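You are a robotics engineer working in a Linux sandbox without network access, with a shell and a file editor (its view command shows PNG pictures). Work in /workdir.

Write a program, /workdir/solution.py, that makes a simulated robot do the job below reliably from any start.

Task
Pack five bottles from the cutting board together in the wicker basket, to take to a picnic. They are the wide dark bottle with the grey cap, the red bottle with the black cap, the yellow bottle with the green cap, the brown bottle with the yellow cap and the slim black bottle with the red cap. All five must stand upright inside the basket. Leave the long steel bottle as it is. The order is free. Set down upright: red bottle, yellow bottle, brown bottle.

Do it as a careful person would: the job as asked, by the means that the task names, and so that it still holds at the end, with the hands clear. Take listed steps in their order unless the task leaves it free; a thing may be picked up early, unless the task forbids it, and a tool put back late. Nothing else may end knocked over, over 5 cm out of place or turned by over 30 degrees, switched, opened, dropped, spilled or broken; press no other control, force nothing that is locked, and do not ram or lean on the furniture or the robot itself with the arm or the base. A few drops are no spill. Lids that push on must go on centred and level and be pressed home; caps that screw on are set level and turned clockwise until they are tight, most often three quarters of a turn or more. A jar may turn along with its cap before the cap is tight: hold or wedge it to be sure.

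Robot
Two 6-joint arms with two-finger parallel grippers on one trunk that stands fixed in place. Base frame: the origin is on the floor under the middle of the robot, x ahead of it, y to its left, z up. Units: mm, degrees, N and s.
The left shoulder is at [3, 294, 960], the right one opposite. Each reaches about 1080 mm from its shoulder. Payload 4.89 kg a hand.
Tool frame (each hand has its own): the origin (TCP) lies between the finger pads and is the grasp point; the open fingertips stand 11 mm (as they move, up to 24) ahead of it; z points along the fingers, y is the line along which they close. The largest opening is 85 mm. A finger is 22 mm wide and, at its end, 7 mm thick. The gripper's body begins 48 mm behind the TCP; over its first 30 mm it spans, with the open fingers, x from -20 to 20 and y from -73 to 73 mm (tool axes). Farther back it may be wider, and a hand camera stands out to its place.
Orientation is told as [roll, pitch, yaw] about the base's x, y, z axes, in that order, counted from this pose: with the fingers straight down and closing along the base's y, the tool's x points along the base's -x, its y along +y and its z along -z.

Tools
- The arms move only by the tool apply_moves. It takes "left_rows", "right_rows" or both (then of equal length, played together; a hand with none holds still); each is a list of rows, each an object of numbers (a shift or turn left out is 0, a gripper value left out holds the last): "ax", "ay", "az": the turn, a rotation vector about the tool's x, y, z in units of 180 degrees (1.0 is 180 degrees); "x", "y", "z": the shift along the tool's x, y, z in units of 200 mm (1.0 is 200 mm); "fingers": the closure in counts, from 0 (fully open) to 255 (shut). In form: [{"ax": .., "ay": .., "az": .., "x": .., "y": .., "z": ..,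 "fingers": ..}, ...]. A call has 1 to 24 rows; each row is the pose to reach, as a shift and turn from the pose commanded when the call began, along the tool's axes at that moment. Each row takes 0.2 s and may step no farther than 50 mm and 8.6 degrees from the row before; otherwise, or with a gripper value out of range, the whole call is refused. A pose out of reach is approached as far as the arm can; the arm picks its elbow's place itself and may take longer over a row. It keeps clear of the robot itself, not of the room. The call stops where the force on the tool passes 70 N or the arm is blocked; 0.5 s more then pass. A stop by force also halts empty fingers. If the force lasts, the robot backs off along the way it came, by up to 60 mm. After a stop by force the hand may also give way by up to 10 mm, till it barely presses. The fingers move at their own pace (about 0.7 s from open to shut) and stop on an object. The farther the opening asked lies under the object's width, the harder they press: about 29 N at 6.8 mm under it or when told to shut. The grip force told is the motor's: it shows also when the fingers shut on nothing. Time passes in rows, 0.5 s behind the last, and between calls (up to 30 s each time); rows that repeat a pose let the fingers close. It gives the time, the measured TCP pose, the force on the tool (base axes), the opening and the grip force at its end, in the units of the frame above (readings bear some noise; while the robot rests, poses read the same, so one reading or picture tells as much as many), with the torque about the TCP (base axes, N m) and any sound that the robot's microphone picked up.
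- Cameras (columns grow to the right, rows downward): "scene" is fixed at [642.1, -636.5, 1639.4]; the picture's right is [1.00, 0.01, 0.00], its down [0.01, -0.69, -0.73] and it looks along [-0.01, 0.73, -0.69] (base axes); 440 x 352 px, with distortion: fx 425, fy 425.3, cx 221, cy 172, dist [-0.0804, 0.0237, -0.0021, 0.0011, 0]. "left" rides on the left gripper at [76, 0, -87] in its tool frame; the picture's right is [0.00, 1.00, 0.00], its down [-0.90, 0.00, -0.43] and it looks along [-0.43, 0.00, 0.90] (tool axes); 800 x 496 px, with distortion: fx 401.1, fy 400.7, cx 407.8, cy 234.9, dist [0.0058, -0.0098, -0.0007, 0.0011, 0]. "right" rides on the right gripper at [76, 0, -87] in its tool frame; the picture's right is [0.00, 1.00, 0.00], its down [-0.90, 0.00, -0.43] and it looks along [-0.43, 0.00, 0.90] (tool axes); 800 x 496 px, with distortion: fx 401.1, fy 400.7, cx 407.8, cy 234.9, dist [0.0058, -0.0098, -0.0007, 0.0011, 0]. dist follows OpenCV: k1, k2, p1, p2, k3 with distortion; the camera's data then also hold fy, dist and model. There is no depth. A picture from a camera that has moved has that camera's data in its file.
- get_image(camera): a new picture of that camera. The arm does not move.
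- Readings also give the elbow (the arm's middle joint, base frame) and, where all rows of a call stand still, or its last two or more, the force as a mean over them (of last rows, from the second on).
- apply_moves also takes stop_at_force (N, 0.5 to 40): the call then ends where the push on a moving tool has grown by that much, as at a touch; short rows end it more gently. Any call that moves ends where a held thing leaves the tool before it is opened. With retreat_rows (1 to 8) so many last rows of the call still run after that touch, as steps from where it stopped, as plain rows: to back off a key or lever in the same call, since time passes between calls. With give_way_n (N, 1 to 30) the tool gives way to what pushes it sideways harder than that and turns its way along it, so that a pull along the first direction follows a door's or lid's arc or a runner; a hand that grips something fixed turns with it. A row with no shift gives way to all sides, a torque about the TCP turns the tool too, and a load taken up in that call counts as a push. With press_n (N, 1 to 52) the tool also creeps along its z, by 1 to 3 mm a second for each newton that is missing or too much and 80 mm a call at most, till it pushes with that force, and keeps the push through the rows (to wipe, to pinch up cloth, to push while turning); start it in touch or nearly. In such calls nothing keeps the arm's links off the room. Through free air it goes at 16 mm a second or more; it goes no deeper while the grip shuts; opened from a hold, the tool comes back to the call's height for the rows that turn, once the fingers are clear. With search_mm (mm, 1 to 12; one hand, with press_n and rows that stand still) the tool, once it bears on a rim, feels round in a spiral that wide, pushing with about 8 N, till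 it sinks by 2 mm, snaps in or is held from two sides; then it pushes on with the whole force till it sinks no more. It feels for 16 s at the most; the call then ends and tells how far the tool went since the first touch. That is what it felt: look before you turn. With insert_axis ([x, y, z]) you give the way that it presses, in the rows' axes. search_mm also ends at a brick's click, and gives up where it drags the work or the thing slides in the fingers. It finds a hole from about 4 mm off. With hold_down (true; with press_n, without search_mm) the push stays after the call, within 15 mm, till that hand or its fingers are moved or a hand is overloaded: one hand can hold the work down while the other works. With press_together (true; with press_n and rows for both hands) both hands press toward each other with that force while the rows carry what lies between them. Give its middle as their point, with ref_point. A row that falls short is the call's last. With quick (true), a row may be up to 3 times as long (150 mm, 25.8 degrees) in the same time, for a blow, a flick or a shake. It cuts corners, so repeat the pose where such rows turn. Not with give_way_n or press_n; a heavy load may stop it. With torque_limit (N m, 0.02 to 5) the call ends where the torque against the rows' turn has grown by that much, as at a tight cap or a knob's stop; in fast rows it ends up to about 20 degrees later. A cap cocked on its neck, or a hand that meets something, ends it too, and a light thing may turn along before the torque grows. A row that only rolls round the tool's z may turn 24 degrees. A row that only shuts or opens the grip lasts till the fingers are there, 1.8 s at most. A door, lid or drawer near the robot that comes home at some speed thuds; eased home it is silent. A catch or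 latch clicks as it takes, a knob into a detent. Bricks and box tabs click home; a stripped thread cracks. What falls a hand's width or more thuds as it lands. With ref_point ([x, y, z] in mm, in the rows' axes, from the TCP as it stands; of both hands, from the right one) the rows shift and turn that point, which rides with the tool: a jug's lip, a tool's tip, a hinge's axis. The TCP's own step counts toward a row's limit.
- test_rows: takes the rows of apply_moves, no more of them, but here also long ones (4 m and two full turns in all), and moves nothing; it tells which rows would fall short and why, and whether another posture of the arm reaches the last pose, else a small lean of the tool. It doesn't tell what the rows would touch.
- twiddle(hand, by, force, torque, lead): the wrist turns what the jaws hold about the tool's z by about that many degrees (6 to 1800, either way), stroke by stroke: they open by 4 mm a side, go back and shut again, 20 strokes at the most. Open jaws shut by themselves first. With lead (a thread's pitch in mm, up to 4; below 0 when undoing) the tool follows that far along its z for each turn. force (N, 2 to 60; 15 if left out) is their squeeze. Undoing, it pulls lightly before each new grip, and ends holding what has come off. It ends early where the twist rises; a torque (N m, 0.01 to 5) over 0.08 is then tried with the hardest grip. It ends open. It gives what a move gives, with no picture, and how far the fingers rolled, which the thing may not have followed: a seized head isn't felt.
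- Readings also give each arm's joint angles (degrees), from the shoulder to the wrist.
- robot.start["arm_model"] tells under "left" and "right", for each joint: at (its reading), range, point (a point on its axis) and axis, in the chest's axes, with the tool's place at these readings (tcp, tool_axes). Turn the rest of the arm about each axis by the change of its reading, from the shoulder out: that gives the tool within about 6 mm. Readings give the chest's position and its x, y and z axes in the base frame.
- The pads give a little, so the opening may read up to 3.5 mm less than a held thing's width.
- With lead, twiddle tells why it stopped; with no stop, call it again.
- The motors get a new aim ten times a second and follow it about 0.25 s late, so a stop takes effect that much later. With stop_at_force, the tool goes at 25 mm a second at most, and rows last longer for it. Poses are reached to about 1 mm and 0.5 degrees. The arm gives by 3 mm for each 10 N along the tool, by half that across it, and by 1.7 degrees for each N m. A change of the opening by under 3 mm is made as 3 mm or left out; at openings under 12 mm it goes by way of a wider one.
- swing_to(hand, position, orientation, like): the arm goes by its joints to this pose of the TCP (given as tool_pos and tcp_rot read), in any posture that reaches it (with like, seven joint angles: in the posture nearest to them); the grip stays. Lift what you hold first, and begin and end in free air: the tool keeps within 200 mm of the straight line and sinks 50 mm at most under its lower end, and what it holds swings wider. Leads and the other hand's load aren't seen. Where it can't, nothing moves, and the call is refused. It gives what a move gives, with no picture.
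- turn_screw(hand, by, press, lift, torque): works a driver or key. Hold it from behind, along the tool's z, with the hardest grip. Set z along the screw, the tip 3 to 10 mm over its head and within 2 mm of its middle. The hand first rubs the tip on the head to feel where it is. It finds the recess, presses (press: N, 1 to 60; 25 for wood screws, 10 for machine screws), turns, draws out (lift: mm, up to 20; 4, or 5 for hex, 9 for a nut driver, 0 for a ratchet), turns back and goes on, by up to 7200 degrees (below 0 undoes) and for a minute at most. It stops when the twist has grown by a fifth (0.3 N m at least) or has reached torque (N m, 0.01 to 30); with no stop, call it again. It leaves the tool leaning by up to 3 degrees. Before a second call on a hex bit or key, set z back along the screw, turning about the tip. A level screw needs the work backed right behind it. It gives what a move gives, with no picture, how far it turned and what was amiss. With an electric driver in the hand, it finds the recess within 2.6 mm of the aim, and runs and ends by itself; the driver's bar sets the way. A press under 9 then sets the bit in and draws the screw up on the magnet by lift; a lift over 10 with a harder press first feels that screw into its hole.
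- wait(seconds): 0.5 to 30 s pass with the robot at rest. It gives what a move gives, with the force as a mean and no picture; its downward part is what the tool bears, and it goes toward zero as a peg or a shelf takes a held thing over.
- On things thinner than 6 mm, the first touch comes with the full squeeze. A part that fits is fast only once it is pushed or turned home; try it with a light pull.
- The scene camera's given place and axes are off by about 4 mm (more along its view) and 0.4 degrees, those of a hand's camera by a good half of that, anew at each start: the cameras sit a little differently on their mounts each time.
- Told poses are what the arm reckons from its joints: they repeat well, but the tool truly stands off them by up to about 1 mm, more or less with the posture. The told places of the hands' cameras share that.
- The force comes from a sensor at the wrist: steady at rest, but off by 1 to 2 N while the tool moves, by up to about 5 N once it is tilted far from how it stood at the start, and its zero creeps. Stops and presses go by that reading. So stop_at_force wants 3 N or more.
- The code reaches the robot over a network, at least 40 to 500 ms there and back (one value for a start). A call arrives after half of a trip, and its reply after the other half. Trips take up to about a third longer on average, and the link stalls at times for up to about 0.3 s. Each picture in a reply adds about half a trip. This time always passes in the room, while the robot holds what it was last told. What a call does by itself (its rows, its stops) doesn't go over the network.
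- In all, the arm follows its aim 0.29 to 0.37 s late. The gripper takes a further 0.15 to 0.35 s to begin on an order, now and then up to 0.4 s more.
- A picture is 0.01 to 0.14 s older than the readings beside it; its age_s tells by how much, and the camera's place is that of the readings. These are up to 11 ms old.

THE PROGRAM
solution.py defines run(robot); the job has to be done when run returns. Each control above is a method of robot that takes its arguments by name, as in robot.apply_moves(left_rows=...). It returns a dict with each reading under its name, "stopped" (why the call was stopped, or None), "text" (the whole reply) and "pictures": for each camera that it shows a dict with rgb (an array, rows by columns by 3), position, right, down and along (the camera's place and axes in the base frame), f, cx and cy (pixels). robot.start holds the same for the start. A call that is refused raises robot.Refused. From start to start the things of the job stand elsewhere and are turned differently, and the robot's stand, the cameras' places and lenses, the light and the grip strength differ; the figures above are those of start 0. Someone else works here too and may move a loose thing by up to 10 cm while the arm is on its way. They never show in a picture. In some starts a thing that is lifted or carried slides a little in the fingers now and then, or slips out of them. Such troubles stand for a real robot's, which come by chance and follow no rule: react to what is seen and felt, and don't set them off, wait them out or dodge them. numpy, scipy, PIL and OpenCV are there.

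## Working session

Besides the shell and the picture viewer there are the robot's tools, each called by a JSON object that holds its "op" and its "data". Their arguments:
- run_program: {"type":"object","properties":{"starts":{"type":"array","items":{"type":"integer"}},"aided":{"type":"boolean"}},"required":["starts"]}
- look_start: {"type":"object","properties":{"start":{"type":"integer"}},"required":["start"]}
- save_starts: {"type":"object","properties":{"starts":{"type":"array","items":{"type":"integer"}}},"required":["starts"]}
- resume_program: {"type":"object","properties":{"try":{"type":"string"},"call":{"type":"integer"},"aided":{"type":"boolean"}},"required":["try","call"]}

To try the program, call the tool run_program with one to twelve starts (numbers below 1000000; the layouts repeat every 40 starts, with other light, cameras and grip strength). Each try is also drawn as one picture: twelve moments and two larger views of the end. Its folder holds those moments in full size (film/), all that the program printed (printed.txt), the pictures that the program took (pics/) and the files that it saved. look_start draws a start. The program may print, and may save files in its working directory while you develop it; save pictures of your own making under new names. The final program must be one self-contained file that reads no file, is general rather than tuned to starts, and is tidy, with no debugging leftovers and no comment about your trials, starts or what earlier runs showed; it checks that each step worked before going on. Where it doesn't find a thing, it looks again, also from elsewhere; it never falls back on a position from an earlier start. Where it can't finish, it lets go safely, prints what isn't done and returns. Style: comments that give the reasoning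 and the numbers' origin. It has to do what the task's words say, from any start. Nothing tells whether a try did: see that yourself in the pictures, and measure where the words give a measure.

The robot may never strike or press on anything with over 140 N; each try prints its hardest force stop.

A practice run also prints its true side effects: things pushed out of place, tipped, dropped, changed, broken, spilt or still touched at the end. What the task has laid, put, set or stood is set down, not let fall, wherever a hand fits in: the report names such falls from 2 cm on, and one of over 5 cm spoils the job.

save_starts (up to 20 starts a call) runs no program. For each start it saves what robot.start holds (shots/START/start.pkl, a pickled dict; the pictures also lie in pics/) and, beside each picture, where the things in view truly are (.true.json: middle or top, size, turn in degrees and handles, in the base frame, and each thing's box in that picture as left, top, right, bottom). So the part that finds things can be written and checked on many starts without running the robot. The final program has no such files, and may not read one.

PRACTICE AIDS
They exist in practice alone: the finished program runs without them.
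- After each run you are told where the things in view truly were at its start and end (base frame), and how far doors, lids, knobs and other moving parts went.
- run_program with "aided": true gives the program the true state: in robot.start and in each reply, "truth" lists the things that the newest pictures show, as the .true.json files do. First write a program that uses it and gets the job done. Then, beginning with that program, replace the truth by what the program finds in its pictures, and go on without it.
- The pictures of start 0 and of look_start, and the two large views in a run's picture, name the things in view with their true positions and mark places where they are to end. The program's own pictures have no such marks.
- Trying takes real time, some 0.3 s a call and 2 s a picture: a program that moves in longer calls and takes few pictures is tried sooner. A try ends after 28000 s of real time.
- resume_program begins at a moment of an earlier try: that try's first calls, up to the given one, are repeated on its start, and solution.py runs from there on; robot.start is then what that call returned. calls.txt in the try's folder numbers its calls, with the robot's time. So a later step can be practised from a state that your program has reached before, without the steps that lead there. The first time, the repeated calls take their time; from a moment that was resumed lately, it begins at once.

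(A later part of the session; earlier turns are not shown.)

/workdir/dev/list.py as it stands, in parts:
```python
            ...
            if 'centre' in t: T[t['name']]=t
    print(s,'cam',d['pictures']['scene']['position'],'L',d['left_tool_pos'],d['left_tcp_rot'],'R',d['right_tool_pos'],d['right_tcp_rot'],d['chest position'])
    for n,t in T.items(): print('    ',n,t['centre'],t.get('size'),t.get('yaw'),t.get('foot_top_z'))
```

View /workdir/dev/m0.png

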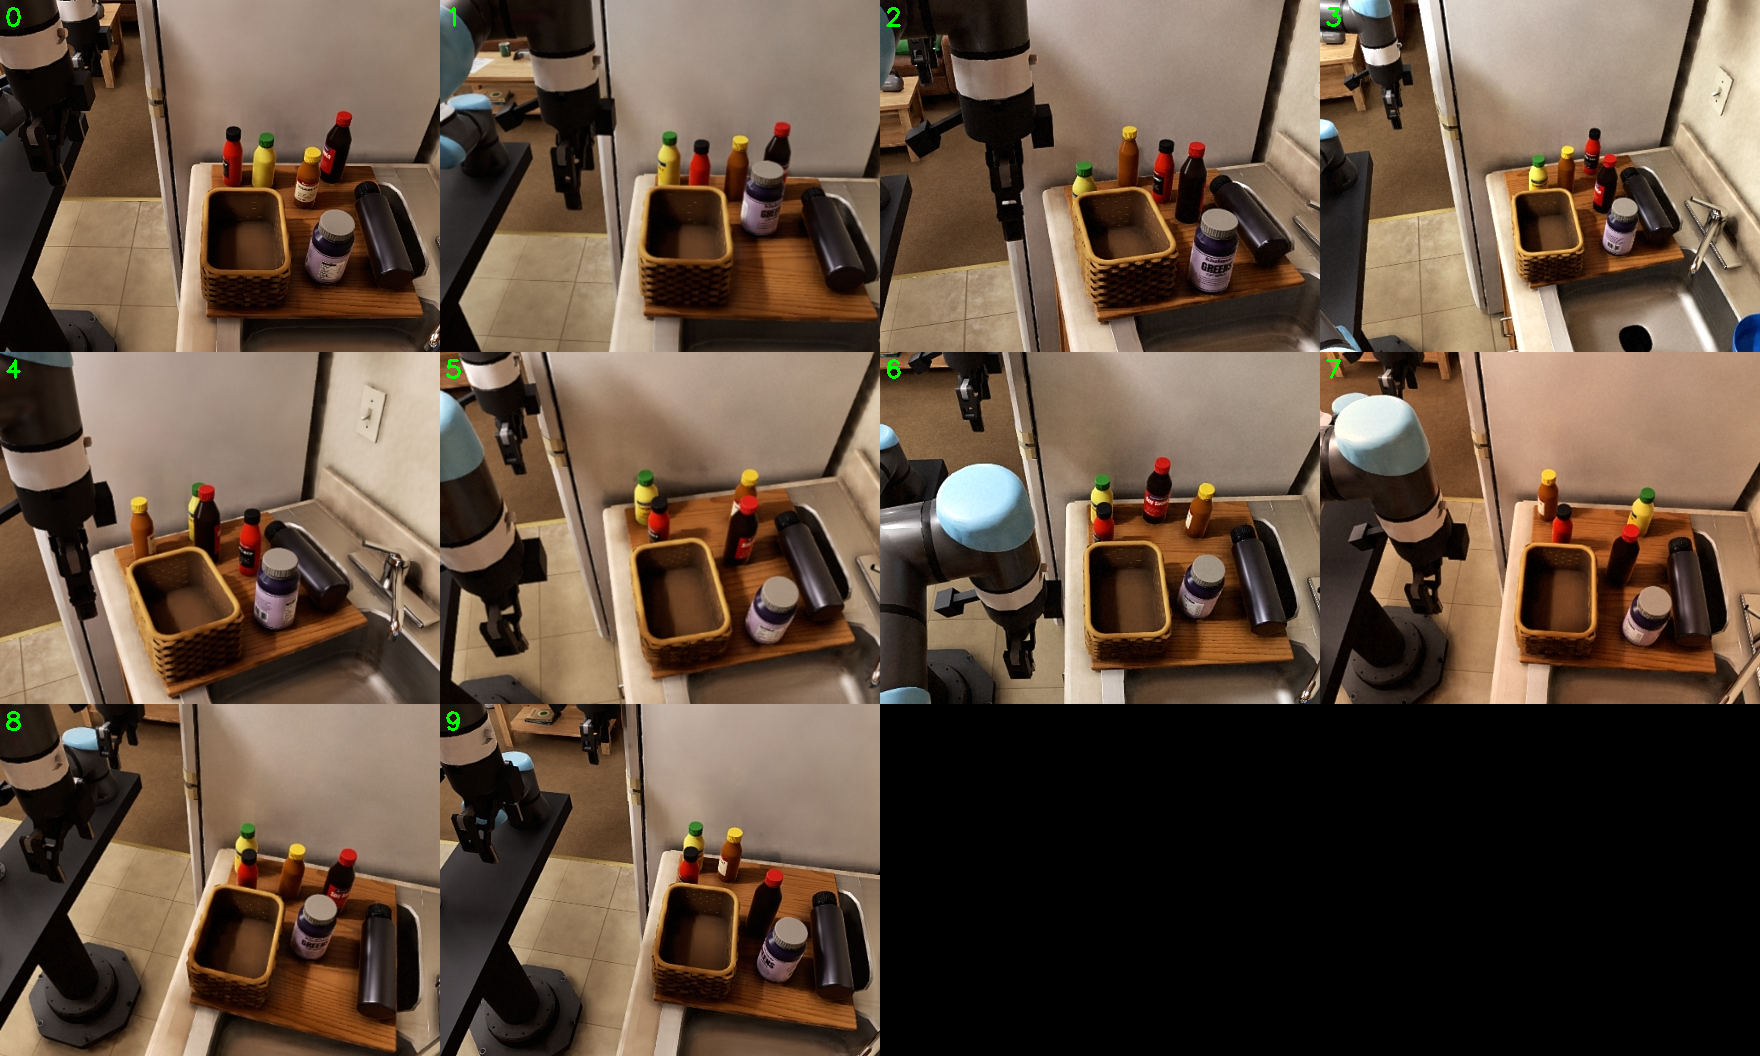

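View /workdir/dev/m1.png

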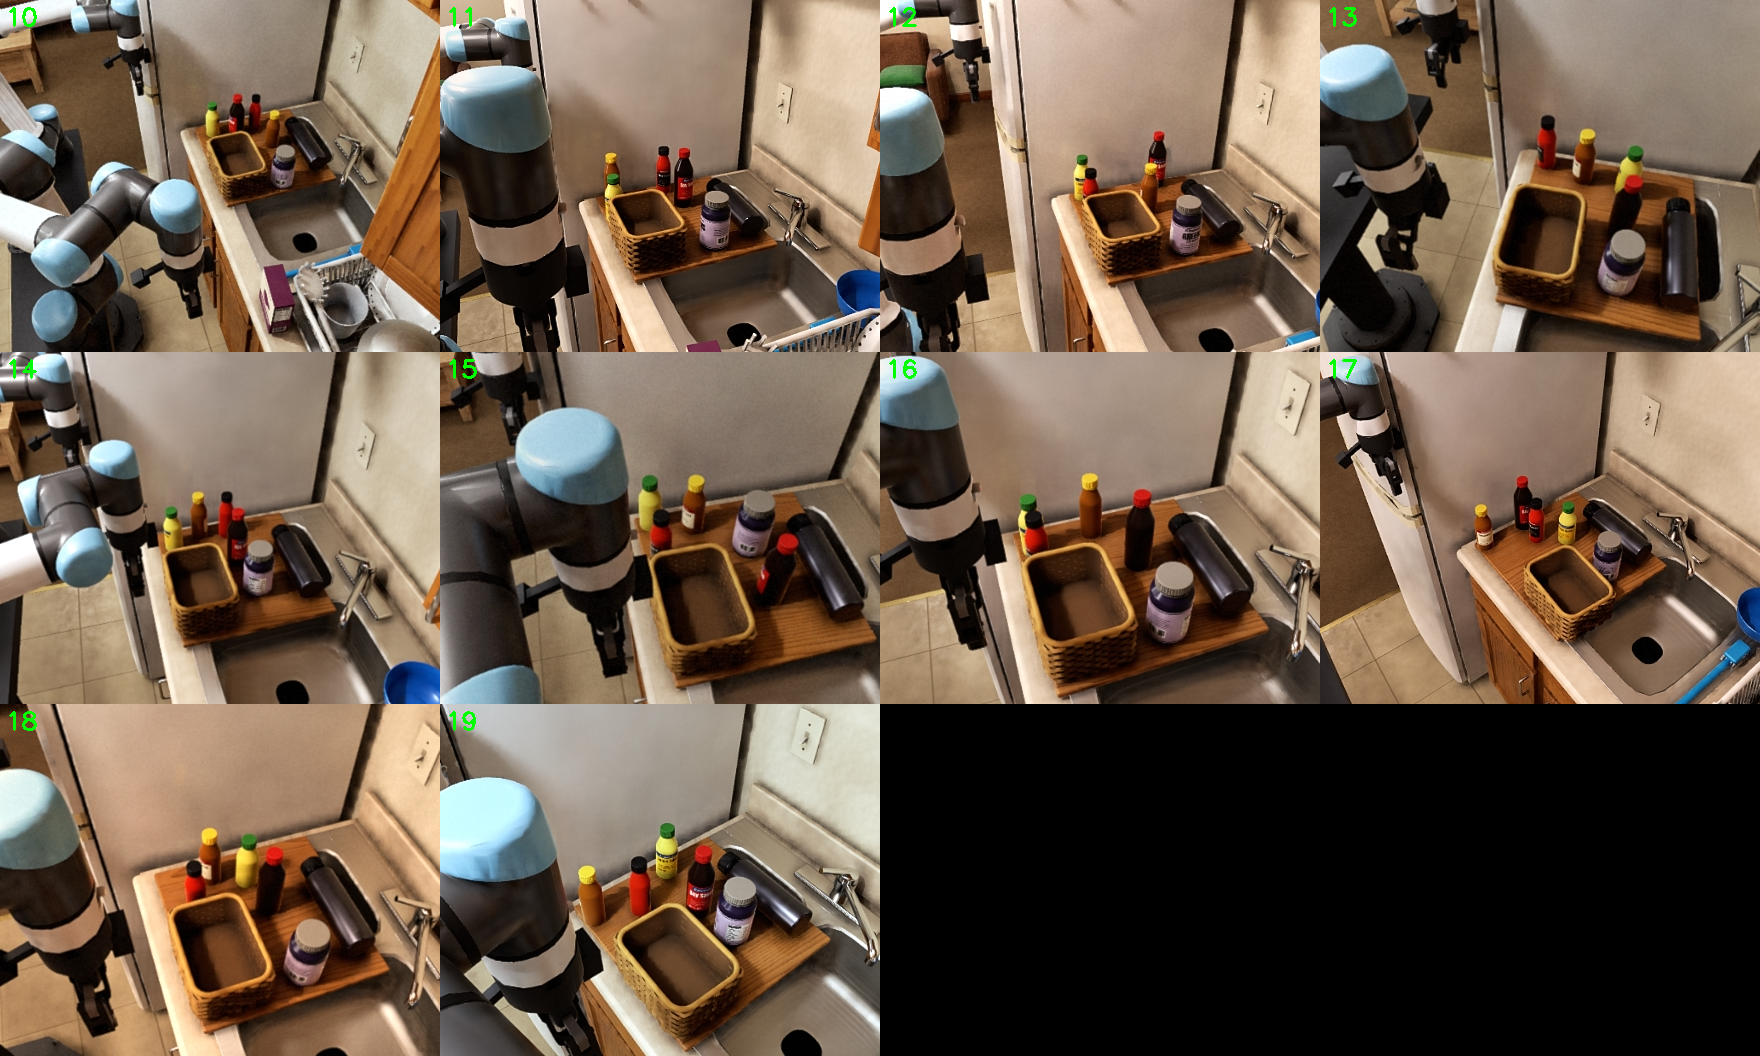

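```bash
cd /workdir; python3 - <<'E'
import cv2,numpy as np,pickle
ims=[]
for s,c in [(1,'right'),(1,'left'),(14,'right'),(17,'left')]:
    d=pickle.load(open(f'/workdir/shots/{s}/start.pkl','rb'))
    im=d['pictures'][c]['rgb'][:,:,::-1].copy(); cv2.putText(im,str(s)+c,(5,25),0,0.8,(0,255,0),2); ims.append(im)
cv2.imwrite(f'/workdir/dev/m2.png',np.vstack([np.hstack(ims[i*2:i*2+2]) for i in range(2)]))
for s in range(20):
    d=pickle.load(open(f'/workdir/shots/{s}/start.pkl','rb'))
    p=d['pictures']
    print(s,[(c,p[c]['rgb'].shape[:2],p[c]['f'],p[c]['cx'],p[c]['cy'],p[c]['model']) for c in p], d['right_joint angles'])
E
```

```text
0 [('scene', (352, 440), 425.0, 221.0, 172.0, 'radial'), ('right', (496, 800), 401.1, 407.8, 234.9, 'radial'), ('left', (496, 800), 401.1, 407.8, 234.9, 'radial')] [12.0, -9.0, 0.0, 80.2, 71.2, 90.1, 11.9]
1 [('scene', (352, 440), 423.4, 221.0, 172.0, 'radial'), ('right', (496, 800), 401.1, 407.8, 234.9, 'radial'), ('left', (496, 800), 401.1, 407.8, 234.9, 'radial')] [11.8, 2.4, 0.0, 81.2, 83.6, 90.0, 11.8]
2 [('scene', (352, 440), 442.2, 221.0, 172.0, 'radial'), ('right', (496, 800), 401.1, 407.8, 234.9, 'radial'), ('left', (496, 800), 401.1, 407.8, 234.9, 'radial')] [3.2, -5.3, 0.0, 82.9, 77.7, 90.0, 3.2]
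3 [('scene', (352, 440), 442.2, 221.0, 172.0, 'radial'), ('right', (496, 800), 401.1, 407.8, 234.9, 'radial'), ('left', (496, 800), 401.1, 407.8, 234.9, 'radial')] [-53.3, -19.3, 0.0, 98.3, 79.0, 90.0, -53.3]
4 [('scene', (352, 440), 440.5, 221.0, 172.0, 'radial'), ('right', (496, 800), 401.1, 407.8, 234.9, 'radial'), ('left', (496, 800), 401.1, 407.8, 234.9, 'radial')] [9.8, 0.6, 0.0, 80.7, 81.3, 90.0, 9.8]
5 [('scene', (352, 440), 426.4, 221.0, 172.0, 'radial'), ('right', (496, 800), 401.1, 407.8, 234.9, 'radial'), ('left', (496, 800), 401.1, 407.8, 234.9, 'radial')] [18.9, -2.8, 0.0, 79.9, 77.0, 90.0, 19.0]
6 [('scene', (352, 440), 430.9, 221.0, 172.0, 'radial'), ('right', (496, 800), 401.1, 407.8, 234.9, 'radial'), ('left', (496, 800), 401.1, 407.8, 234.9, 'radial')] [11.1, 1.8, 0.0, 81.7, 83.4, 90.0, 11.2]
7 [('scene', (352, 440), 413.6, 221.0, 172.0, 'radial'), ('right', (496, 800), 401.1, 407.8, 234.9, 'radial'), ('left', (496, 800), 401.1, 407.8, 234.9, 'radial')] [5.9, -2.5, 0.0, 79.6, 77.1, 90.0, 5.9]
8 [('scene', (352, 440), 410.6, 221.0, 172.0, 'radial'), ('right', (496, 800), 401.1, 407.8, 234.9, 'radial'), ('left', (496, 800), 401.1, 407.8, 234.9, 'radial')] [12.3, -9.5, 0.0, 83.3, 73.8, 90.0, 12.3]
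9 [('scene', (352, 440), 394.5, 221.0, 172.0, 'radial'), ('right', (496, 800), 401.1, 407.8, 234.9, 'radial'), ('left', (496, 800), 401.1, 407.8, 234.9, 'radial')] [24.8, -9.8, 0.0, 80.5, 70.8, 90.0, 24.8]
10 [('scene', (352, 440), 442.2, 221.0, 172.0, 'radial'), ('right', (496, 800), 401.1, 407.8, 234.9, 'radial'), ('left', (496, 800), 401.1, 407.8, 234.9, 'radial')] [-50.5, -17.9, 0.0, 88.2, 70.3, 90.0, -50.5]
11 [('scene', (352, 440), 442.2, 221.0, 172.0, 'radial'), ('right', (496, 800), 401.1, 407.8, 234.9, 'radial'), ('left', (496, 800), 401.1, 407.8, 234.9, 'radial')] [-49.7, -17.7, 0.0, 86.7, 69.1, 90.0, -49.7]
12 [('scene', (352, 440), 442.2, 221.0, 172.0, 'radial'), ('right', (496, 800), 401.1, 407.8, 234.9, 'radial'), ('left', (496, 800), 401.1, 407.8, 234.9, 'radial')] [-58.3, -18.4, 0.0, 88.1, 69.8, 90.0, -58.3]
13 [('scene', (352, 440), 404.8, 221.0, 172.0, 'radial'), ('right', (496, 800), 401.1, 407.8, 234.9, 'radial'), ('left', (496, 800), 401.1, 407.8, 234.9, 'radial')] [11.5, 2.1, 0.0, 81.5, 83.7, 90.0, 11.6]
14 [('scene', (352, 440), 442.2, 221.0, 172.0, 'radial'), ('right', (496, 800), 401.1, 407.8, 234.9, 'radial'), ('left', (496, 800), 401.1, 407.8, 234.9, 'radial')] [13.1, 3.4, 0.0, 83.4, 86.8, 90.0, 13.0]
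15 [('scene', (352, 440), 437.1, 221.0, 172.0, 'radial'), ('right', (496, 800), 401.1, 407.8, 234.9, 'radial'), ('left', (496, 800), 401.1, 407.8, 234.9, 'radial')] [8.5, -0.5, 0.0, 79.8, 79.3, 90.0, 8.4]
16 [('scene', (352, 440), 442.2, 221.0, 172.0, 'radial'), ('right', (496, 800), 401.1, 407.8, 234.9, 'radial'), ('left', (496, 800), 401.1, 407.8, 234.9, 'radial')] [10.6, 1.0, 0.0, 84.4, 85.4, 90.0, 10.6]
17 [('scene', (352, 440), 442.2, 221.0, 172.0, 'radial'), ('right', (496, 800), 401.1, 407.8, 234.9, 'radial'), ('left', (496, 800), 401.1, 407.8, 234.9, 'radial')] [-50.2, -19.5, 0.0, 94.3, 74.7, 90.0, -50.2]
18 [('scene', (352, 440), 442.2, 221.0, 172.0, 'radial'), ('right', (496, 800), 401.1, 407.8, 234.9, 'radial'), ('left', (496, 800), 401.1, 407.8, 234.9, 'radial')] [0.8, -6.3, 0.0, 79.3, 72.9, 90.0, 0.8]
19 [('scene', (352, 440), 436.3, 221.0, 172.0, 'radial'), ('right', (496, 800), 401.1, 407.8, 234.9, 'radial'), ('left', (496, 800), 401.1, 407.8, 234.9, 'radial')] [13.7, -8.2, 0.0, 83.4, 75.2, 90.0, 13.7]
```

View /workdir/dev/m2.png

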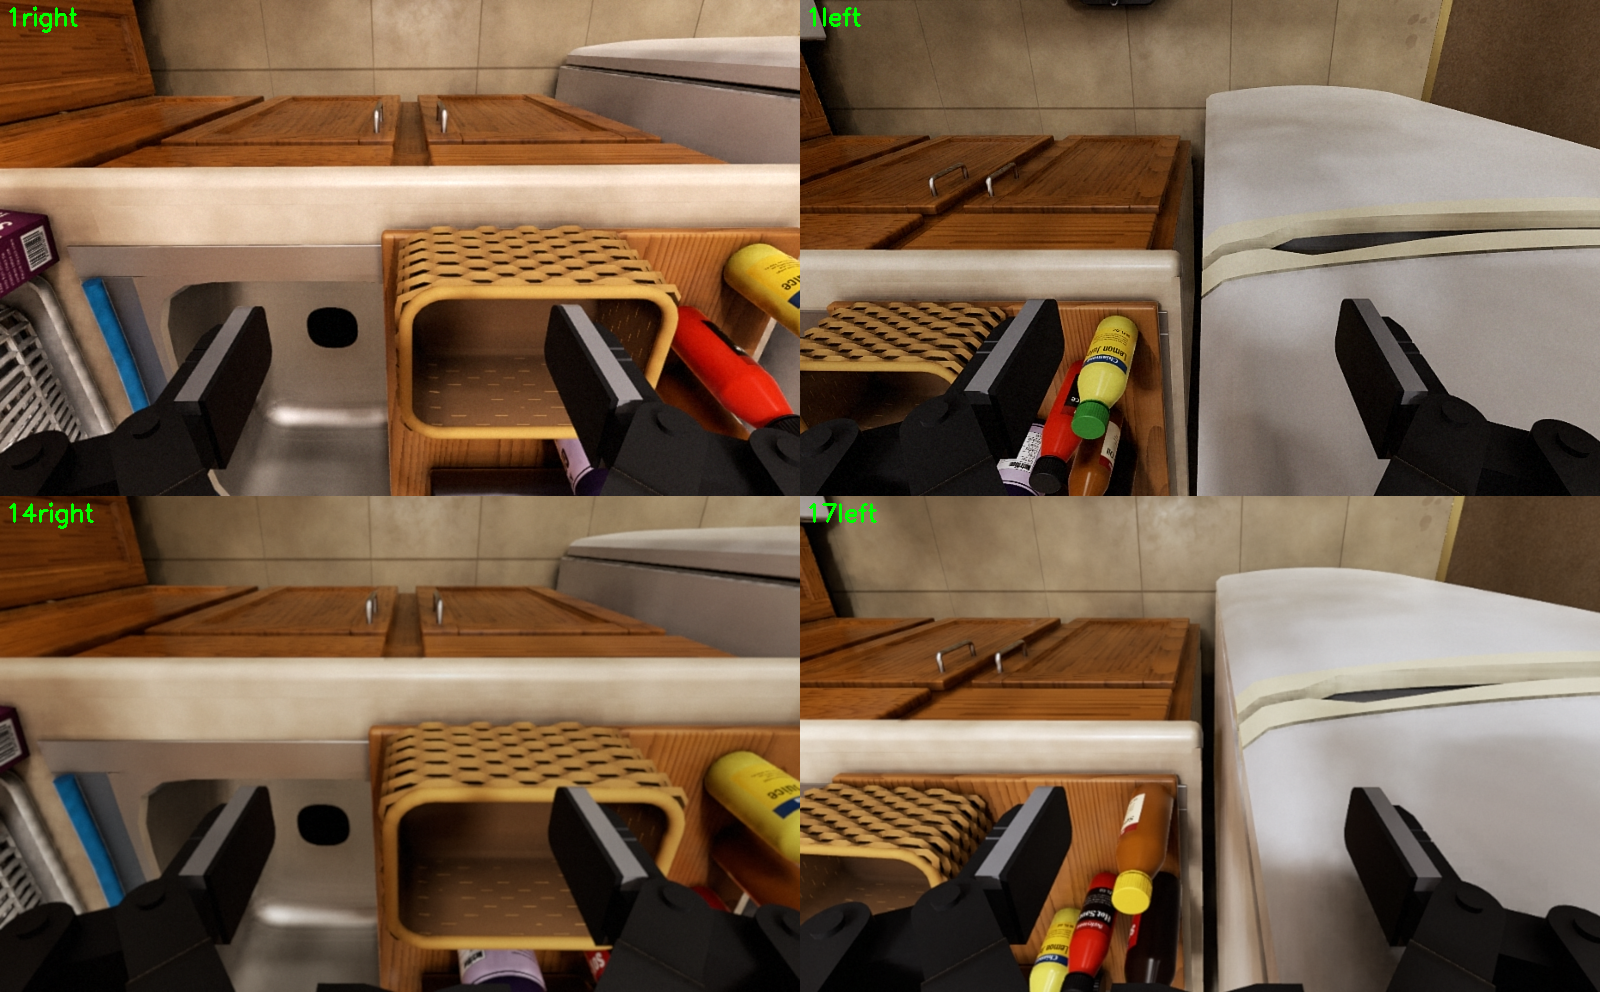

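```bash
cd /workdir; cat > dev/kin.py <<'E'
import numpy as np
from scipy.spatial.transform import Rotation as Rot
R0=np.diag([-1.,1,-1])
def rpy2R(rpy): return Rot.from_euler('xyz',rpy,degrees=True).as_matrix()@R0
def R2rpy(R): return Rot.from_matrix(R@R0).as_euler('xyz',degrees=True)
def hand_R(az,tilt):
    a,t=np.radians([az,tilt])
    z=np.array([np.sin(t)*np.cos(a),np.sin(t)*np.sin(a),-np.cos(t)])
    x=np.array([np.cos(t)*np.cos(a),np.cos(t)*np.sin(a),np.sin(t)])
    return np.column_stack([x,np.cross(z,x),z])
C=np.array([60.,-420,960])
def ik(p,R):
    z=R[:,2]; w3=np.asarray(p)-242.1*z-C
    q1=np.arctan2(w3[1],w3[0])-np.arcsin(134/np.hypot(*w3[:2]))
    r=np.array([np.cos(q1),np.sin(q1),0]); l=np.array([-r[1],r[0],0])
    q6=np.arccos(z@l); n=(z-np.cos(q6)*l)/np.sin(q6); d=np.cross(n,l)
    w=w3-100*d; a,b=w@r,w[2]
    c=(a*a+b*b-425**2-392**2)/(2*425*392)
    if abs(c)>1: return None
    q4=np.arccos(c); q2=np.arctan2(a,b)-np.arctan2(392*np.sin(q4),425+392*c)
    q5=q2+q4-np.arctan2(-d[2],d@r)
    q7=np.arctan2(np.cross(-d,R[:,0])@z,-d@R[:,0])
    return np.degrees([q1,q2,0,q4,q5,q6,q7])
if __name__=='__main__':
    import pickle
    for s in (0,3,5):
        d=pickle.load(open(f'/workdir/shots/{s}/start.pkl','rb'))
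        print(ik(d['right_tool_pos'],rpy2R(d['right_tcp_rot'])).round(1),d['right_joint angles'])
    for p in [(941,117,1105),(868,162,1075),(822,204,1075),(897,103,1105),(850,-130,1068),(660,210,1068),(680,-90,1200)]:
        print(p)
        for t in (0,10,20,30,40,50,60,70,80):
            ok=[a for a in range(0,130,5) if (q:=ik(p,hand_R(a,t))) is not None and q[3]>12 and 0<q[6]<173]
            print('   ',t,ok[:1],ok[-1:])
E
python3 dev/kin.py
```

```text
[12.  -9.   0.  80.2 71.1 90.1 11.9] [12.0, -9.0, 0.0, 80.2, 71.2, 90.1, 11.9]
[-53.3 -19.4   0.   98.3  79.   90.  -53.3] [-53.3, -19.3, 0.0, 98.3, 79.0, 90.0, -53.3]
[18.9 -2.8  0.  79.9 77.  90.  19. ] [18.9, -2.8, 0.0, 79.9, 77.0, 90.0, 19.0]
(941, 117, 1105)
    0 [] []
    10 [] []
    20 [] []
    30 [] []
    40 [] []
    50 [35] [50]
    60 [35] [65]
    70 [40] [65]
    80 [55] [65]
(868, 162, 1075)
    0 [] []
    10 [] []
    20 [] []
    30 [] []
    40 [40] [65]
    50 [40] [80]
    60 [40] [85]
    70 [45] [90]
    80 [60] [85]
(822, 204, 1075)
    0 [] []
    10 [] []
    20 [] []
    30 [] []
    40 [40] [75]
    50 [45] [90]
    60 [45] [95]
    70 [50] [100]
    80 [60] [100]
(897, 103, 1105)
    0 [] []
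    10 [] []
    20 [] []
    30 [] []
    40 [35] [60]
    50 [35] [75]
    60 [40] [85]
    70 [40] [90]
    80 [55] [90]
(850, -130, 1068)
    0 [20] [125]
    10 [20] [110]
    20 [20] [110]
    30 [20] [105]
    40 [20] [105]
    50 [20] [105]
    60 [25] [105]
    70 [30] [105]
    80 [40] [100]
(660, 210, 1068)
    0 [] []
    10 [45] [100]
    20 [45] [120]
    30 [45] [125]
    40 [45] [125]
    50 [50] [125]
    60 [50] [125]
    70 [55] [125]
    80 [65] [120]
(680, -90, 1200)
    0 [25] [125]
    10 [25] [125]
    20 [25] [125]
    30 [25] [125]
    40 [25] [125]
    50 [25] [125]
    60 [30] [125]
    70 [35] [125]
    80 [45] [120]
```

```bash
cd /workdir; cat > dev/cam.py <<'E'
import numpy as np,cv2,json
def proj(c,P):
    P=np.asarray(P,float)-np.array(c['position'])
    x=P@np.array(c['right']);y=P@np.array(c['down']);z=P@np.array(c['along'])
    x=x/z;y=y/z;k1,k2,p1,p2,k3=c['dist'];r=x*x+y*y;g=1+k1*r+k2*r*r
    return np.stack([c['f']*(x*g+2*p1*x*y+p2*(r+2*x*x))+c['cx'],c['fy']*(y*g+p1*(r+2*y*y)+2*p2*x*y)+c['cy']],-1)
def load(path):
    c=json.load(open(path[:-4]+'.json')); c['rgb']=cv2.imread(path)[:,:,::-1].copy(); return c
def rectify(c,o,u,v,ur,vr,s=2,grid=50):
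    U,V=np.meshgrid(np.arange(ur[0],ur[1],1/s),np.arange(vr[0],vr[1],1/s))
    P=np.array(o)+U[...,None]*np.array(u)+V[...,None]*np.array(v)
    q=proj(c,P).astype(np.float32)
    im=cv2.remap(np.ascontiguousarray(c['rgb'][:,:,::-1]),q[...,0],q[...,1],cv2.INTER_CUBIC)
    if grid:
        g=im.copy()
        for a in range(int(np.ceil(ur[0]/grid))*grid,int(ur[1]),grid):
            x=int((a-ur[0])*s); cv2.line(g,(x,0),(x,im.shape[0]),(0,255,0),1); cv2.putText(im,str(a),(x+2,12),0,0.4,(0,255,255),1); cv2.putText(g,str(a),(x+2,12),0,0.4,(0,255,255),1)
        for a in range(int(np.ceil(vr[0]/grid))*grid,int(vr[1]),grid):
            y=int((a-vr[0])*s); cv2.line(g,(0,y),(im.shape[1],y),(0,255,0),1); cv2.putText(im,str(a),(2,y-2),0,0.4,(0,255,255),1); cv2.putText(g,str(a),(2,y-2),0,0.4,(0,255,255),1)
        im=cv2.addWeighted(im,.6,g,.4,0)
    return im
E
python3 - <<'E'
import sys; sys.path.insert(0,'/workdir/dev')
from cam import *; import pickle
ims=[]
for s in (2,1,14):
    d=pickle.load(open(f'/workdir/shots/{s}/start.pkl','rb')); c=d['pictures']['scene']
    c['rgb']=(255*(c['rgb']/255.)**.55).astype(np.uint8)
    ims.append(rectify(c,d['right_tool_pos'],[-1,0,0],[0,0,-1],(-110,150),(-300,40),2.2,20))
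cv2.imwrite('/workdir/dev/o.png',np.hstack(ims))
E
cat > solution.py <<'E'
import sys; sys.path.insert(0,'/workdir/dev')
E
cat dev/kin.py | sed '/^if __name__/,$d' > solution.py; cat >> solution.py <<'E'
from scipy.spatial.transform import Slerp
def run(robot):
    st={'r':robot.start}
    def pose(h): return np.array(st['r'][h+'_tool_pos']),rpy2R(st['r'][h+'_tcp_rot'])
    def go(p,R,h='right',f=None):
        while True:
            p0,Ra=pose(h); dp=Ra.T@(np.array(p)-p0); dr=Rot.from_matrix(Ra.T@R).as_rotvec(degrees=True)
            n=int(max(np.linalg.norm(dp)/35,np.linalg.norm(dr)/7))+1
            rows=[dict(zip(['x','y','z','ax','ay','az'],map(float,np.r_[dp/200,dr/180]*(i+1)/n))) for i in range(min(n,24))]
            if f is not None:
                for r in rows: r['fingers']=f
            st['r']=robot.apply_moves(**{h+'_rows':rows})
            if n<=24: break
        print(st['r']['text'],list(st['r'].get('pictures',{})), 'target',p,ik(p,R))
    def pic(c='right'):
        r=robot.get_image(camera=c); print(r.keys(), r['text'][:300])
    go([300,300,1250],R0,'left')
    p=[560,-120,1330];R=hand_R(45,25)
    st['r']=robot.swing_to(hand='right',position=p,orientation=list(map(float,R2rpy(R))),like=list(map(float,ik(p,R)))); print(st['r']['text'])
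    pic()
    for p,a,t in [([720,-60,1300],45,30),([720,-60,1300],45,45),([680,-140,1200],40,25),([700,30,1220],50,35),([780,-20,1220],45,45),([780,-150,1200],35,30),([600,-100,1300],50,80),([560,-100,1300],60,100),([560,-70,1150],55,75),([560,-70,1300],55,75),([600,-330,1250],30,80),([640,-330,1150],50,80),([640,-330,1250],50,80),([560,-120,1330],45,25)]:
        go(p,hand_R(a,t)); pic()
    for f in (60,100,140,180,220,255,0):
        st['r']=robot.apply_moves(right_rows=[{'fingers':f}]); print(f,st['r']['right_width'],st['r']['clock'])
        if f in (140,255): pic()
    pic('scene')
E
```

```text
(no output)
```

View /workdir/dev/o.png

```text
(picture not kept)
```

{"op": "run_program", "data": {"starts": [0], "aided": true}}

```text
start 0: the program ran to its end; ended at 47 s after 41 calls; force stops 0; side effects: none; picture: runs/002_start0/film.png
truly, at the start (base frame, mm): greens bottle middle [837.0, -164.0, 1005.0], turned 128.0 degrees; woven basket top [680.0, -140.0, 939.0], turned -90.0 degrees; hot sauce bottle middle [661.0, 85.0, 1009.0], turned -96.0 degrees; lemon juice bottle middle [732.0, 77.0, 1004.0], turned 173.0 degrees; sesame oil bottle middle [821.0, 17.0, 1009.0], turned -1.0 degrees; soy sauce bottle middle [897.0, 103.0, 1023.0], turned -96.0 degrees; woven basket middle [680.0, -140.0, 984.0], turned -90.0 degrees; freezer door middle [475.0, 494.0, 1319.0], turned to 0.0 degrees (shut 0.0, open 115.0)
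truly, at the end (base frame, mm): greens bottle middle [837.0, -164.0, 1005.0], turned 128.0 degrees; woven basket top [680.0, -140.0, 939.0], turned -90.0 degrees; hot sauce bottle middle [661.0, 85.0, 1009.0], turned -96.0 degrees; lemon juice bottle middle [732.0, 77.0, 1004.0], turned 173.0 degrees; sesame oil bottle middle [821.0, 17.0, 1009.0], turned -1.0 degrees; soy sauce bottle middle [897.0, 103.0, 1023.0], turned -96.0 degrees; freezer door middle [475.0, 494.0, 1319.0], turned to 0.0 degrees (shut 0.0, open 115.0); greens bottle cap middle [837.0, -164.0, 1072.0], turned 128.0 degrees; woven basket middle [680.0, -140.0, 984.0], turned -90.0 degrees
truly, parts that move: freezer door turns from 0 (shut) to 115 (open) degrees: 0 at the start, 0 to 0 on the way, 0 at the end; faucet spout turns from 0 (shut) to 95 (open) degrees: 0 at the start, 0 to 0 on the way, 0 at the end; faucet lever turns from 0 (shut) to 32 (open) degrees: -0 at the start, -0 to -0 on the way, -0 at the end
f: [40.0, -310.0]
chest position: [0.2, -0.0, 960.0]
chest axes: [[1.0, 0.0, -0.0001], [0.0, 1.0, 0.0], [0.0001, 0.0, 1.0]] [] target [640, -330, 1150] [-30.11817385   6.80215372   0.         124.69163926 175.71818673
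  14.02337241 135.09107446]
dict_keys(['stopped', 'text', 'taken', 'truth', 'pictures']) taken
clock: 33.2
left_tool_pos: [300.0, 300.0, 1249.7]
left_tcp_rot: [0.0, 0.0, 0.0]
left_wrist_force: [-0.9, 0.3, 0.4]
left_ft_torque: [-0.04, -0.13, 0.01]
left_width: 85.3
left_gripper_force: 0.1
left_joint angles: [-3.4, -31.4, 0.0, 95.9, 64.5, 90.0, -3.4]
left_elbow: [-161.0, 399.9, 1323.1]
right_tool_pos: [639.8, -328.8, 1249.0]
right_tcp_rot: [0.9, 79.7, -128.9]
right_wrist_force: [-0.9, 1.6, 0.4]
right_ft_torque: [-0.24, -0.09, -0.12]
right_width: 85.3
right_gripper_force: 0.0
right_joint angles: [-30.0, -1.9, 0.0, 116.1, 157.3, 14.2, 133.8]
right_elbow: [51.0, -407.1, 1385.0]
right joints allow a turn about the tool's z of: [40.0, -310.0]
chest position: [0.1, -0.0, 960.0]
chest axes: [[1.0, 0.0, 0.0], [0.0, 1.0, 0.0], [0.0, 0.0, 1.0]] [] target [640, -330, 1250] [-30.11817385  -1.72168125   0.         116.21448395 158.71719646
  14.02337241 135.09107446]
dict_keys(['stopped', 'text', 'taken', 'truth', 'pictures']) taken
clock: 36.0
left_tool_pos: [300.1, 300.2, 1249.6]
left_tcp_rot: [0.0, 0.0, 0.0]
left_wrist_force: [-0.3, 0.8, -0.3]
left_ft_torque: [-0.11, -0.06, 0.01]
left_width: 85.3
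left_gripper_force: 0.1
left_joint angles: [-3.4, -31.4, 0.0, 95.9, 64.5, 90.0, -3.4]
left_elbow: [-161.0, 399.9, 1323.1]
right_tool_pos: [560.3, -119.6, 1330.3]
right_tcp_rot: [-0.1, 25.0, -135.2]
right_wrist_force: [-0.2, 0.9, 1.0]
right_ft_torque: [-0.21, -0.02, 0.0]
right_width: 85.3
right_gripper_force: 0.1
right_joint angles: [12.0, 0.3, 0.0, 70.6, 92.3, 76.7, 149.7]
right_elbow: [60.8, -412.9, 1385.1]
right joints allow a turn about the tool's z of: [20.0, -320.0]
chest position: [0.2, 0.1, 960.0]
chest axes: [[1.0, 0.0001, -0.0001], [-0.0001, 1.0, -0.0001], [0.0001, 0.0001, 1.0]] [] target [560, -120, 1330] [ 11.97086161   0.25948739   0.          70.68060011  92.29306611
  76.68204907 149.49261397]
dict_keys(['stopped', 'text', 'taken', 'truth', 'pictures']) taken
60 65.2 37.6
100 52.5 39.1
140 38.3 40.5
dict_keys(['stopped', 'text', 'taken', 'truth', 'pictures']) taken
180 25.2 42.2
220 11.3 43.6
255 0.0 45.0
dict_keys(['stopped', 'text', 'taken', 'truth', 'pictures']) taken
0 84.7 47.1
dict_keys(['stopped', 'text', 'taken', 'truth', 'pictures']) taken
```

```bash
cd /workdir; ls runs/002_start0 runs/002_start0/pics; cat runs/002_start0/calls.txt | cut -c1-150 | head -20; grep -E "right_tool_pos|right_tcp_rot|target|right_wrist" runs/002_start0/printed.txt | cut -c1-200 | sed 's/chest axes.*\]\] //' | head -70; cat > dev/mont.py <<'E'
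import sys,cv2,numpy as np
def mont(ims,cols,out,scale=1):
    h=max(i.shape[0] for i in ims);w=max(i.shape[1] for i in ims)
    ims=[cv2.copyMakeBorder(i,0,h-i.shape[0],0,w-i.shape[1],0) for i in ims]
    while len(ims)%cols: ims.append(np.zeros_like(ims[0]))
    m=np.vstack([np.hstack(ims[i:i+cols]) for i in range(0,len(ims),cols)])
    if scale!=1: m=cv2.resize(m,None,fx=scale,fy=scale,interpolation=cv2.INTER_AREA)
    cv2.imwrite(out,m)
if __name__=='__main__':
    ims=[]
    for f in sys.argv[3:]:
        im=cv2.imread(f); cv2.putText(im,f.split('/')[-1][:-4],(5,20),0,0.6,(0,255,0),2); ims.append(im)
    mont(ims,int(sys.argv[1]),'/workdir/dev/o.png',float(sys.argv[2]))
E
python3 dev/mont.py 2 1 $(ls runs/002_start0/pics/*right.png | sed -n 2,7p)
```

```text
runs/002_start0:
calls.txt
film
film.png
pics
printed.txt
solution.py

runs/002_start0/pics:
000_left.json
000_left.png
000_right.json
000_right.png
000_scene.json
000_scene.png
004_right.json
004_right.png
006_right.json
006_right.png
008_right.json
008_right.png
011_right.json
011_right.png
013_right.json
013_right.png
015_right.json
015_right.png
018_right.json
018_right.png
020_right.json
020_right.png
023_right.json
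023_right.png
025_right.json
025_right.png
028_right.json
028_right.png
030_right.json
030_right.png
032_right.json
032_right.png
035_right.json
035_right.png
037_right.json
037_right.png
042_right.json
042_right.png
047_right.json
047_right.png
049_scene.json
049_scene.png
1 2.0 s apply_moves
2 5.7 s swing_to
3 5.8 s get_image
4 7.8 s apply_moves
5 7.9 s get_image
6 9.4 s apply_moves
7 9.6 s get_image
8 11.3 s apply_moves
9 11.5 s get_image
10 13.4 s apply_moves
11 13.5 s get_image
12 15.1 s apply_moves
13 15.2 s get_image
14 16.9 s apply_moves
15 17.1 s get_image
16 20.5 s apply_moves
17 20.7 s get_image
18 22.0 s apply_moves
19 22.1 s get_image
20 25.0 s apply_moves
right_tool_pos: [427.5, -205.1, 1264.3]
right_tcp_rot: [-0.1, 0.0, 0.1]
right_wrist_force: [0.1, 0.1, 0.1]
[] target [300, 300, 1250] None
right_tool_pos: [560.0, -120.1, 1329.6]
right_tcp_rot: [-0.3, 25.0, -135.3]
right_wrist_force: [-0.3, 0.5, 0.6]
right_tool_pos: [719.6, -58.8, 1300.0]
right_tcp_rot: [0.3, 29.6, -134.8]
right_wrist_force: [-0.1, 1.0, 0.8]
[] target [720, -60, 1300] [ 13.38317105  21.59854653   0.          52.04614991  99.826007
right_tool_pos: [719.8, -60.4, 1301.1]
right_tcp_rot: [0.0, 45.3, -135.1]
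right_wrist_force: [-0.6, 1.5, 0.5]
[] target [720, -60, 1300] [ 10.77289416  14.54168374   0.          70.17672493 124.30284701
right_tool_pos: [681.0, -140.3, 1199.5]
right_tcp_rot: [-0.1, 25.3, -139.7]
right_wrist_force: [-0.2, 0.9, 0.8]
[] target [680, -140, 1200] [  8.28001512  11.1123597    0.          78.08158684 110.829909
right_tool_pos: [699.9, 30.2, 1219.6]
right_tcp_rot: [0.2, 34.5, -130.1]
right_wrist_force: [0.1, 0.8, 1.0]
[] target [700, 30, 1220] [ 20.04847733  21.80278216   0.          66.46519543 119.51289447
right_tool_pos: [780.5, -20.0, 1219.5]
right_tcp_rot: [-0.3, 45.3, -134.8]
right_wrist_force: [-0.4, 1.1, 1.3]
[] target [780, -20, 1220] [ 13.27165929  24.94992988   0.          67.81892576 133.15171811
right_tool_pos: [779.2, -150.1, 1200.6]
right_tcp_rot: [0.1, 30.1, -145.2]
right_wrist_force: [-0.5, 0.7, 0.8]
[] target [780, -150, 1200] [  6.05152978  21.73636458   0.          66.83255594 115.37244023
right_tool_pos: [600.7, -99.6, 1300.3]
right_tcp_rot: [-1.4, 79.9, -131.4]
right_wrist_force: [-1.2, 2.2, 0.2]
[] target [600, -100, 1300] [  0.49675179  -0.62591546   0.         111.46318885 185.64651188
right_tool_pos: [585.7, -100.5, 1300.3]
right_tcp_rot: [2.3, 86.6, -123.8]
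right_wrist_force: [-0.7, 1.7, 0.7]
[] target [560, -100, 1300] [  -3.10811325   10.97964794    0.          111.8345255   234.11189674
right_tool_pos: [559.5, -69.3, 1149.7]
right_tcp_rot: [0.1, 75.1, -125.2]
right_wrist_force: [-0.7, 1.7, 0.7]
[] target [560, -70, 1150] [  3.77633329   6.01528543   0.         125.91383918 198.76588887
right_tool_pos: [560.1, -70.4, 1299.6]
right_tcp_rot: [-0.5, 75.0, -125.4]
right_wrist_force: [-0.2, 2.1, 0.3]
[] target [560, -70, 1300] [  3.77633329  -5.31247673   0.         111.9831519  173.50743942
right_tool_pos: [600.6, -330.0, 1250.0]
right_tcp_rot: [-0.3, 80.1, -150.1]
right_wrist_force: [-1.0, 1.9, 1.9]
[] target [600, -330, 1250] [-28.59872646  -9.8550688    0.         127.42194433 188.8699807
right_tool_pos: [640.2, -330.0, 1150.8]
right_tcp_rot: [-0.6, 80.3, -130.8]
right_wrist_force: [-1.0, 1.3, 0.9]
[] target [640, -330, 1150] [-30.11817385   6.80215372   0.         124.69163926 175.71818673
right_tool_pos: [639.8, -328.8, 1249.0]
right_tcp_rot: [0.9, 79.7, -128.9]
right_wrist_force: [-0.9, 1.6, 0.4]
[] target [640, -330, 1250] [-30.11817385  -1.72168125   0.         116.21448395 158.71719646
right_tool_pos: [560.3, -119.6, 1330.3]
right_tcp_rot: [-0.1, 25.0, -135.2]
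right_wrist_force: [-0.2, 0.9, 1.0]
[] target [560, -120, 1330] [ 11.97086161   0.25948739   0.          70.68060011  92.29306611
```

View /workdir/dev/o.png

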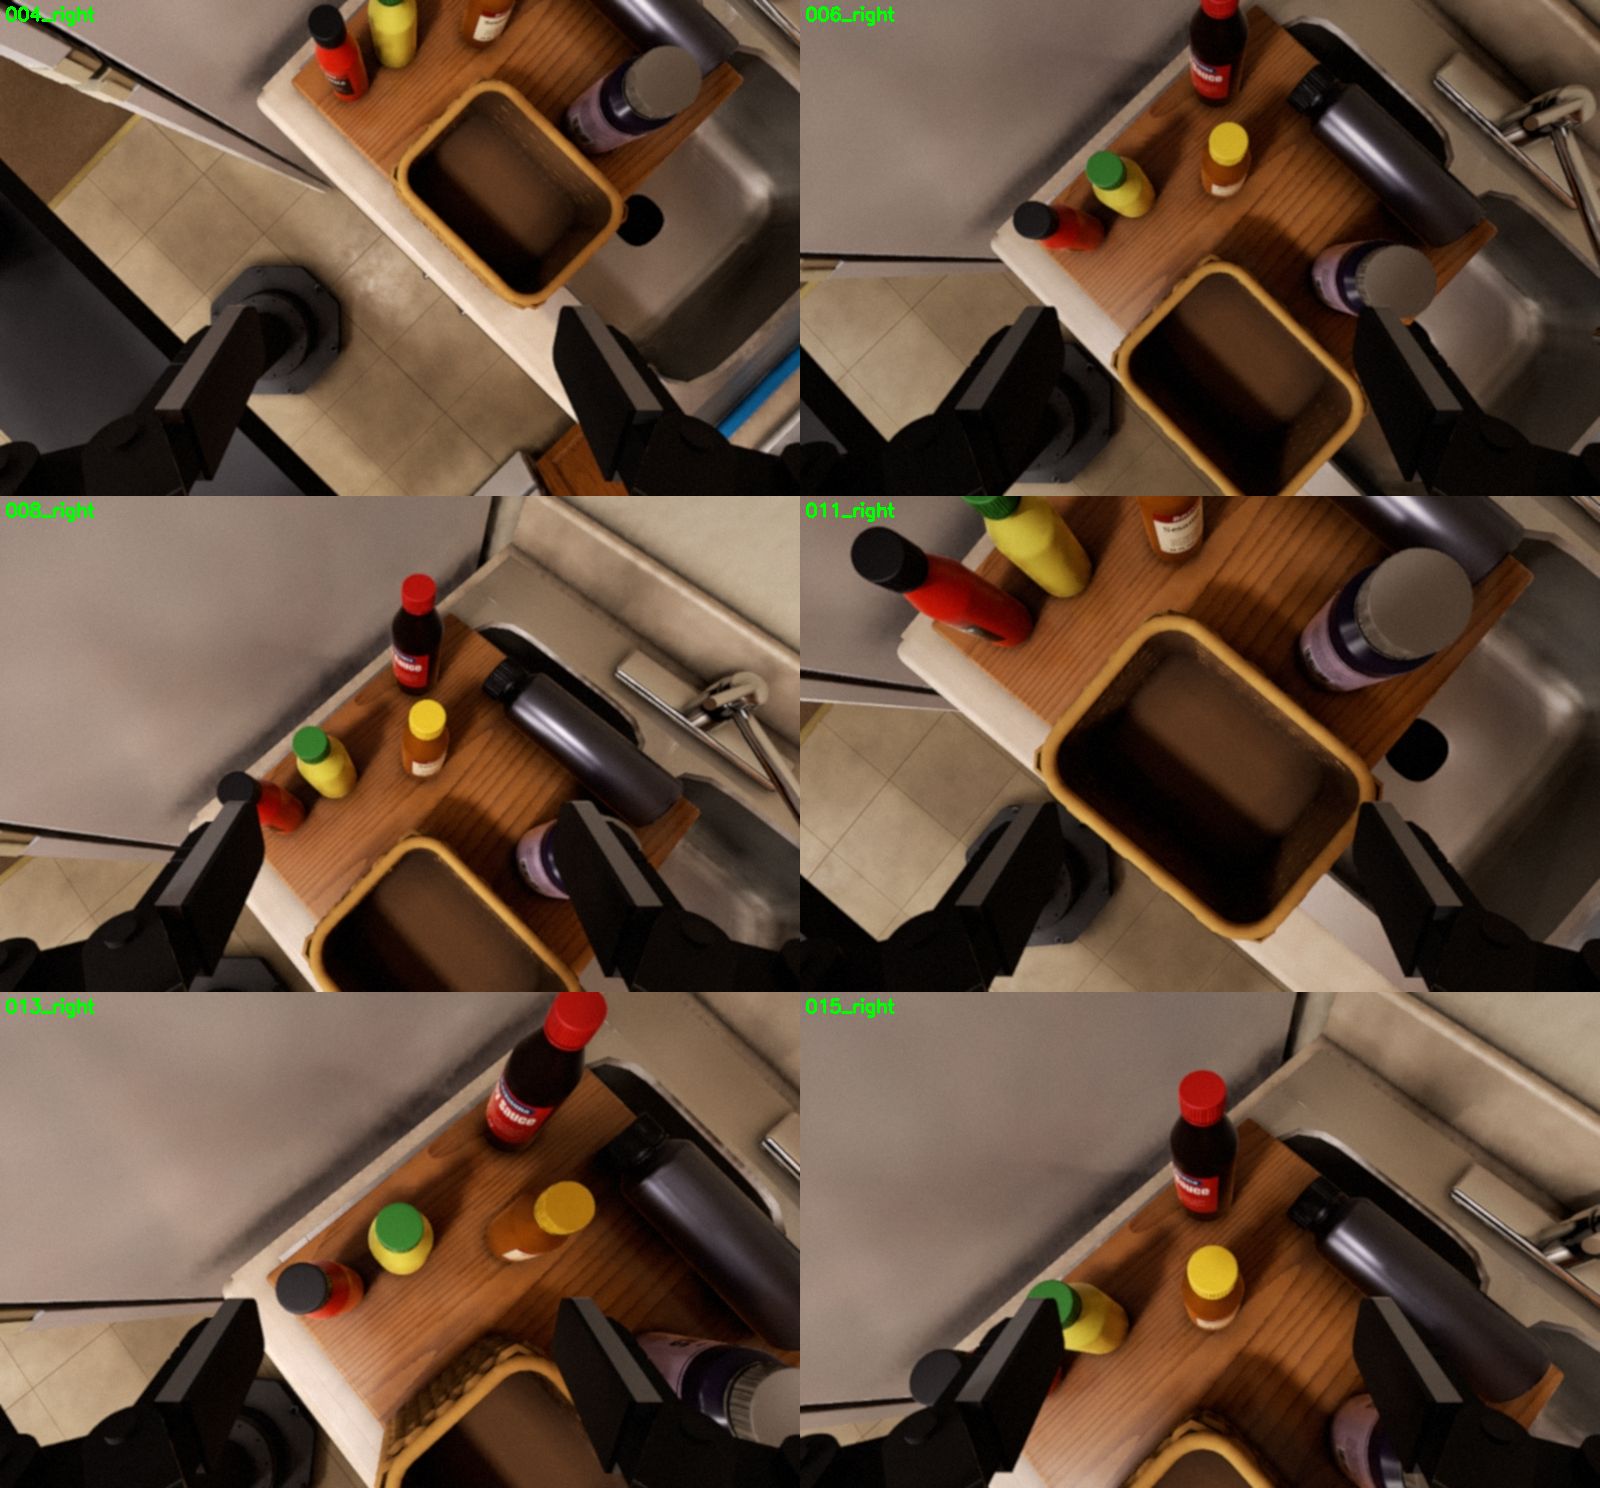

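```bash
cd /workdir; python3 - <<'E'
import sys; sys.path.insert(0,'/workdir/dev')
from cam import *; from mont import mont
B={'greens':(837,-164),'hot':(661,85),'lemon':(732,77),'sesame':(821,17),'soy':(897,103)}
ims=[]
for n,f in [('greens','032'),('hot','025'),('lemon','025'),('sesame','025'),('soy','025')]:
    c=load(f'runs/002_start0/pics/{f}_right.png'); c['rgb']=(255*(c['rgb']/255.)**.65).astype(np.uint8)
    o=np.array([*B[n],934.]); d=o-np.array(c['position']); print(n,np.degrees(np.arctan2(d[2]+140,np.hypot(*d[:2]))),np.linalg.norm(d))
    d[2]=0; d/=np.linalg.norm(d)
    ims.append(rectify(c,o,[d[1],-d[0],0],[0,0,-1],(-45,45),(-200,20),4,10))
mont(ims,5,'dev/o.png')
c=load('runs/002_start0/pics/011_right.png'); c['rgb']=(255*(c['rgb']/255.)**.6).astype(np.uint8)
a=rectify(c,[680,-140,1034],[0,-1,0],[-1,0,0],(-115,115),(-90,90),3.5,10)
b=rectify(c,[680,-140,939],[0,-1,0],[-1,0,0],(-115,115),(-90,90),3.5,10)
mont([a,b],2,'dev/o2.png')
E
```

```text
greens -26.76765164090544 449.79655401081055
hot -34.49171377330133 398.6646334953729
lemon -30.619878674653222 424.8687915109793
sesame -27.431525092354025 453.4709362241421
soy -21.376756073829455 536.7873787636963
```

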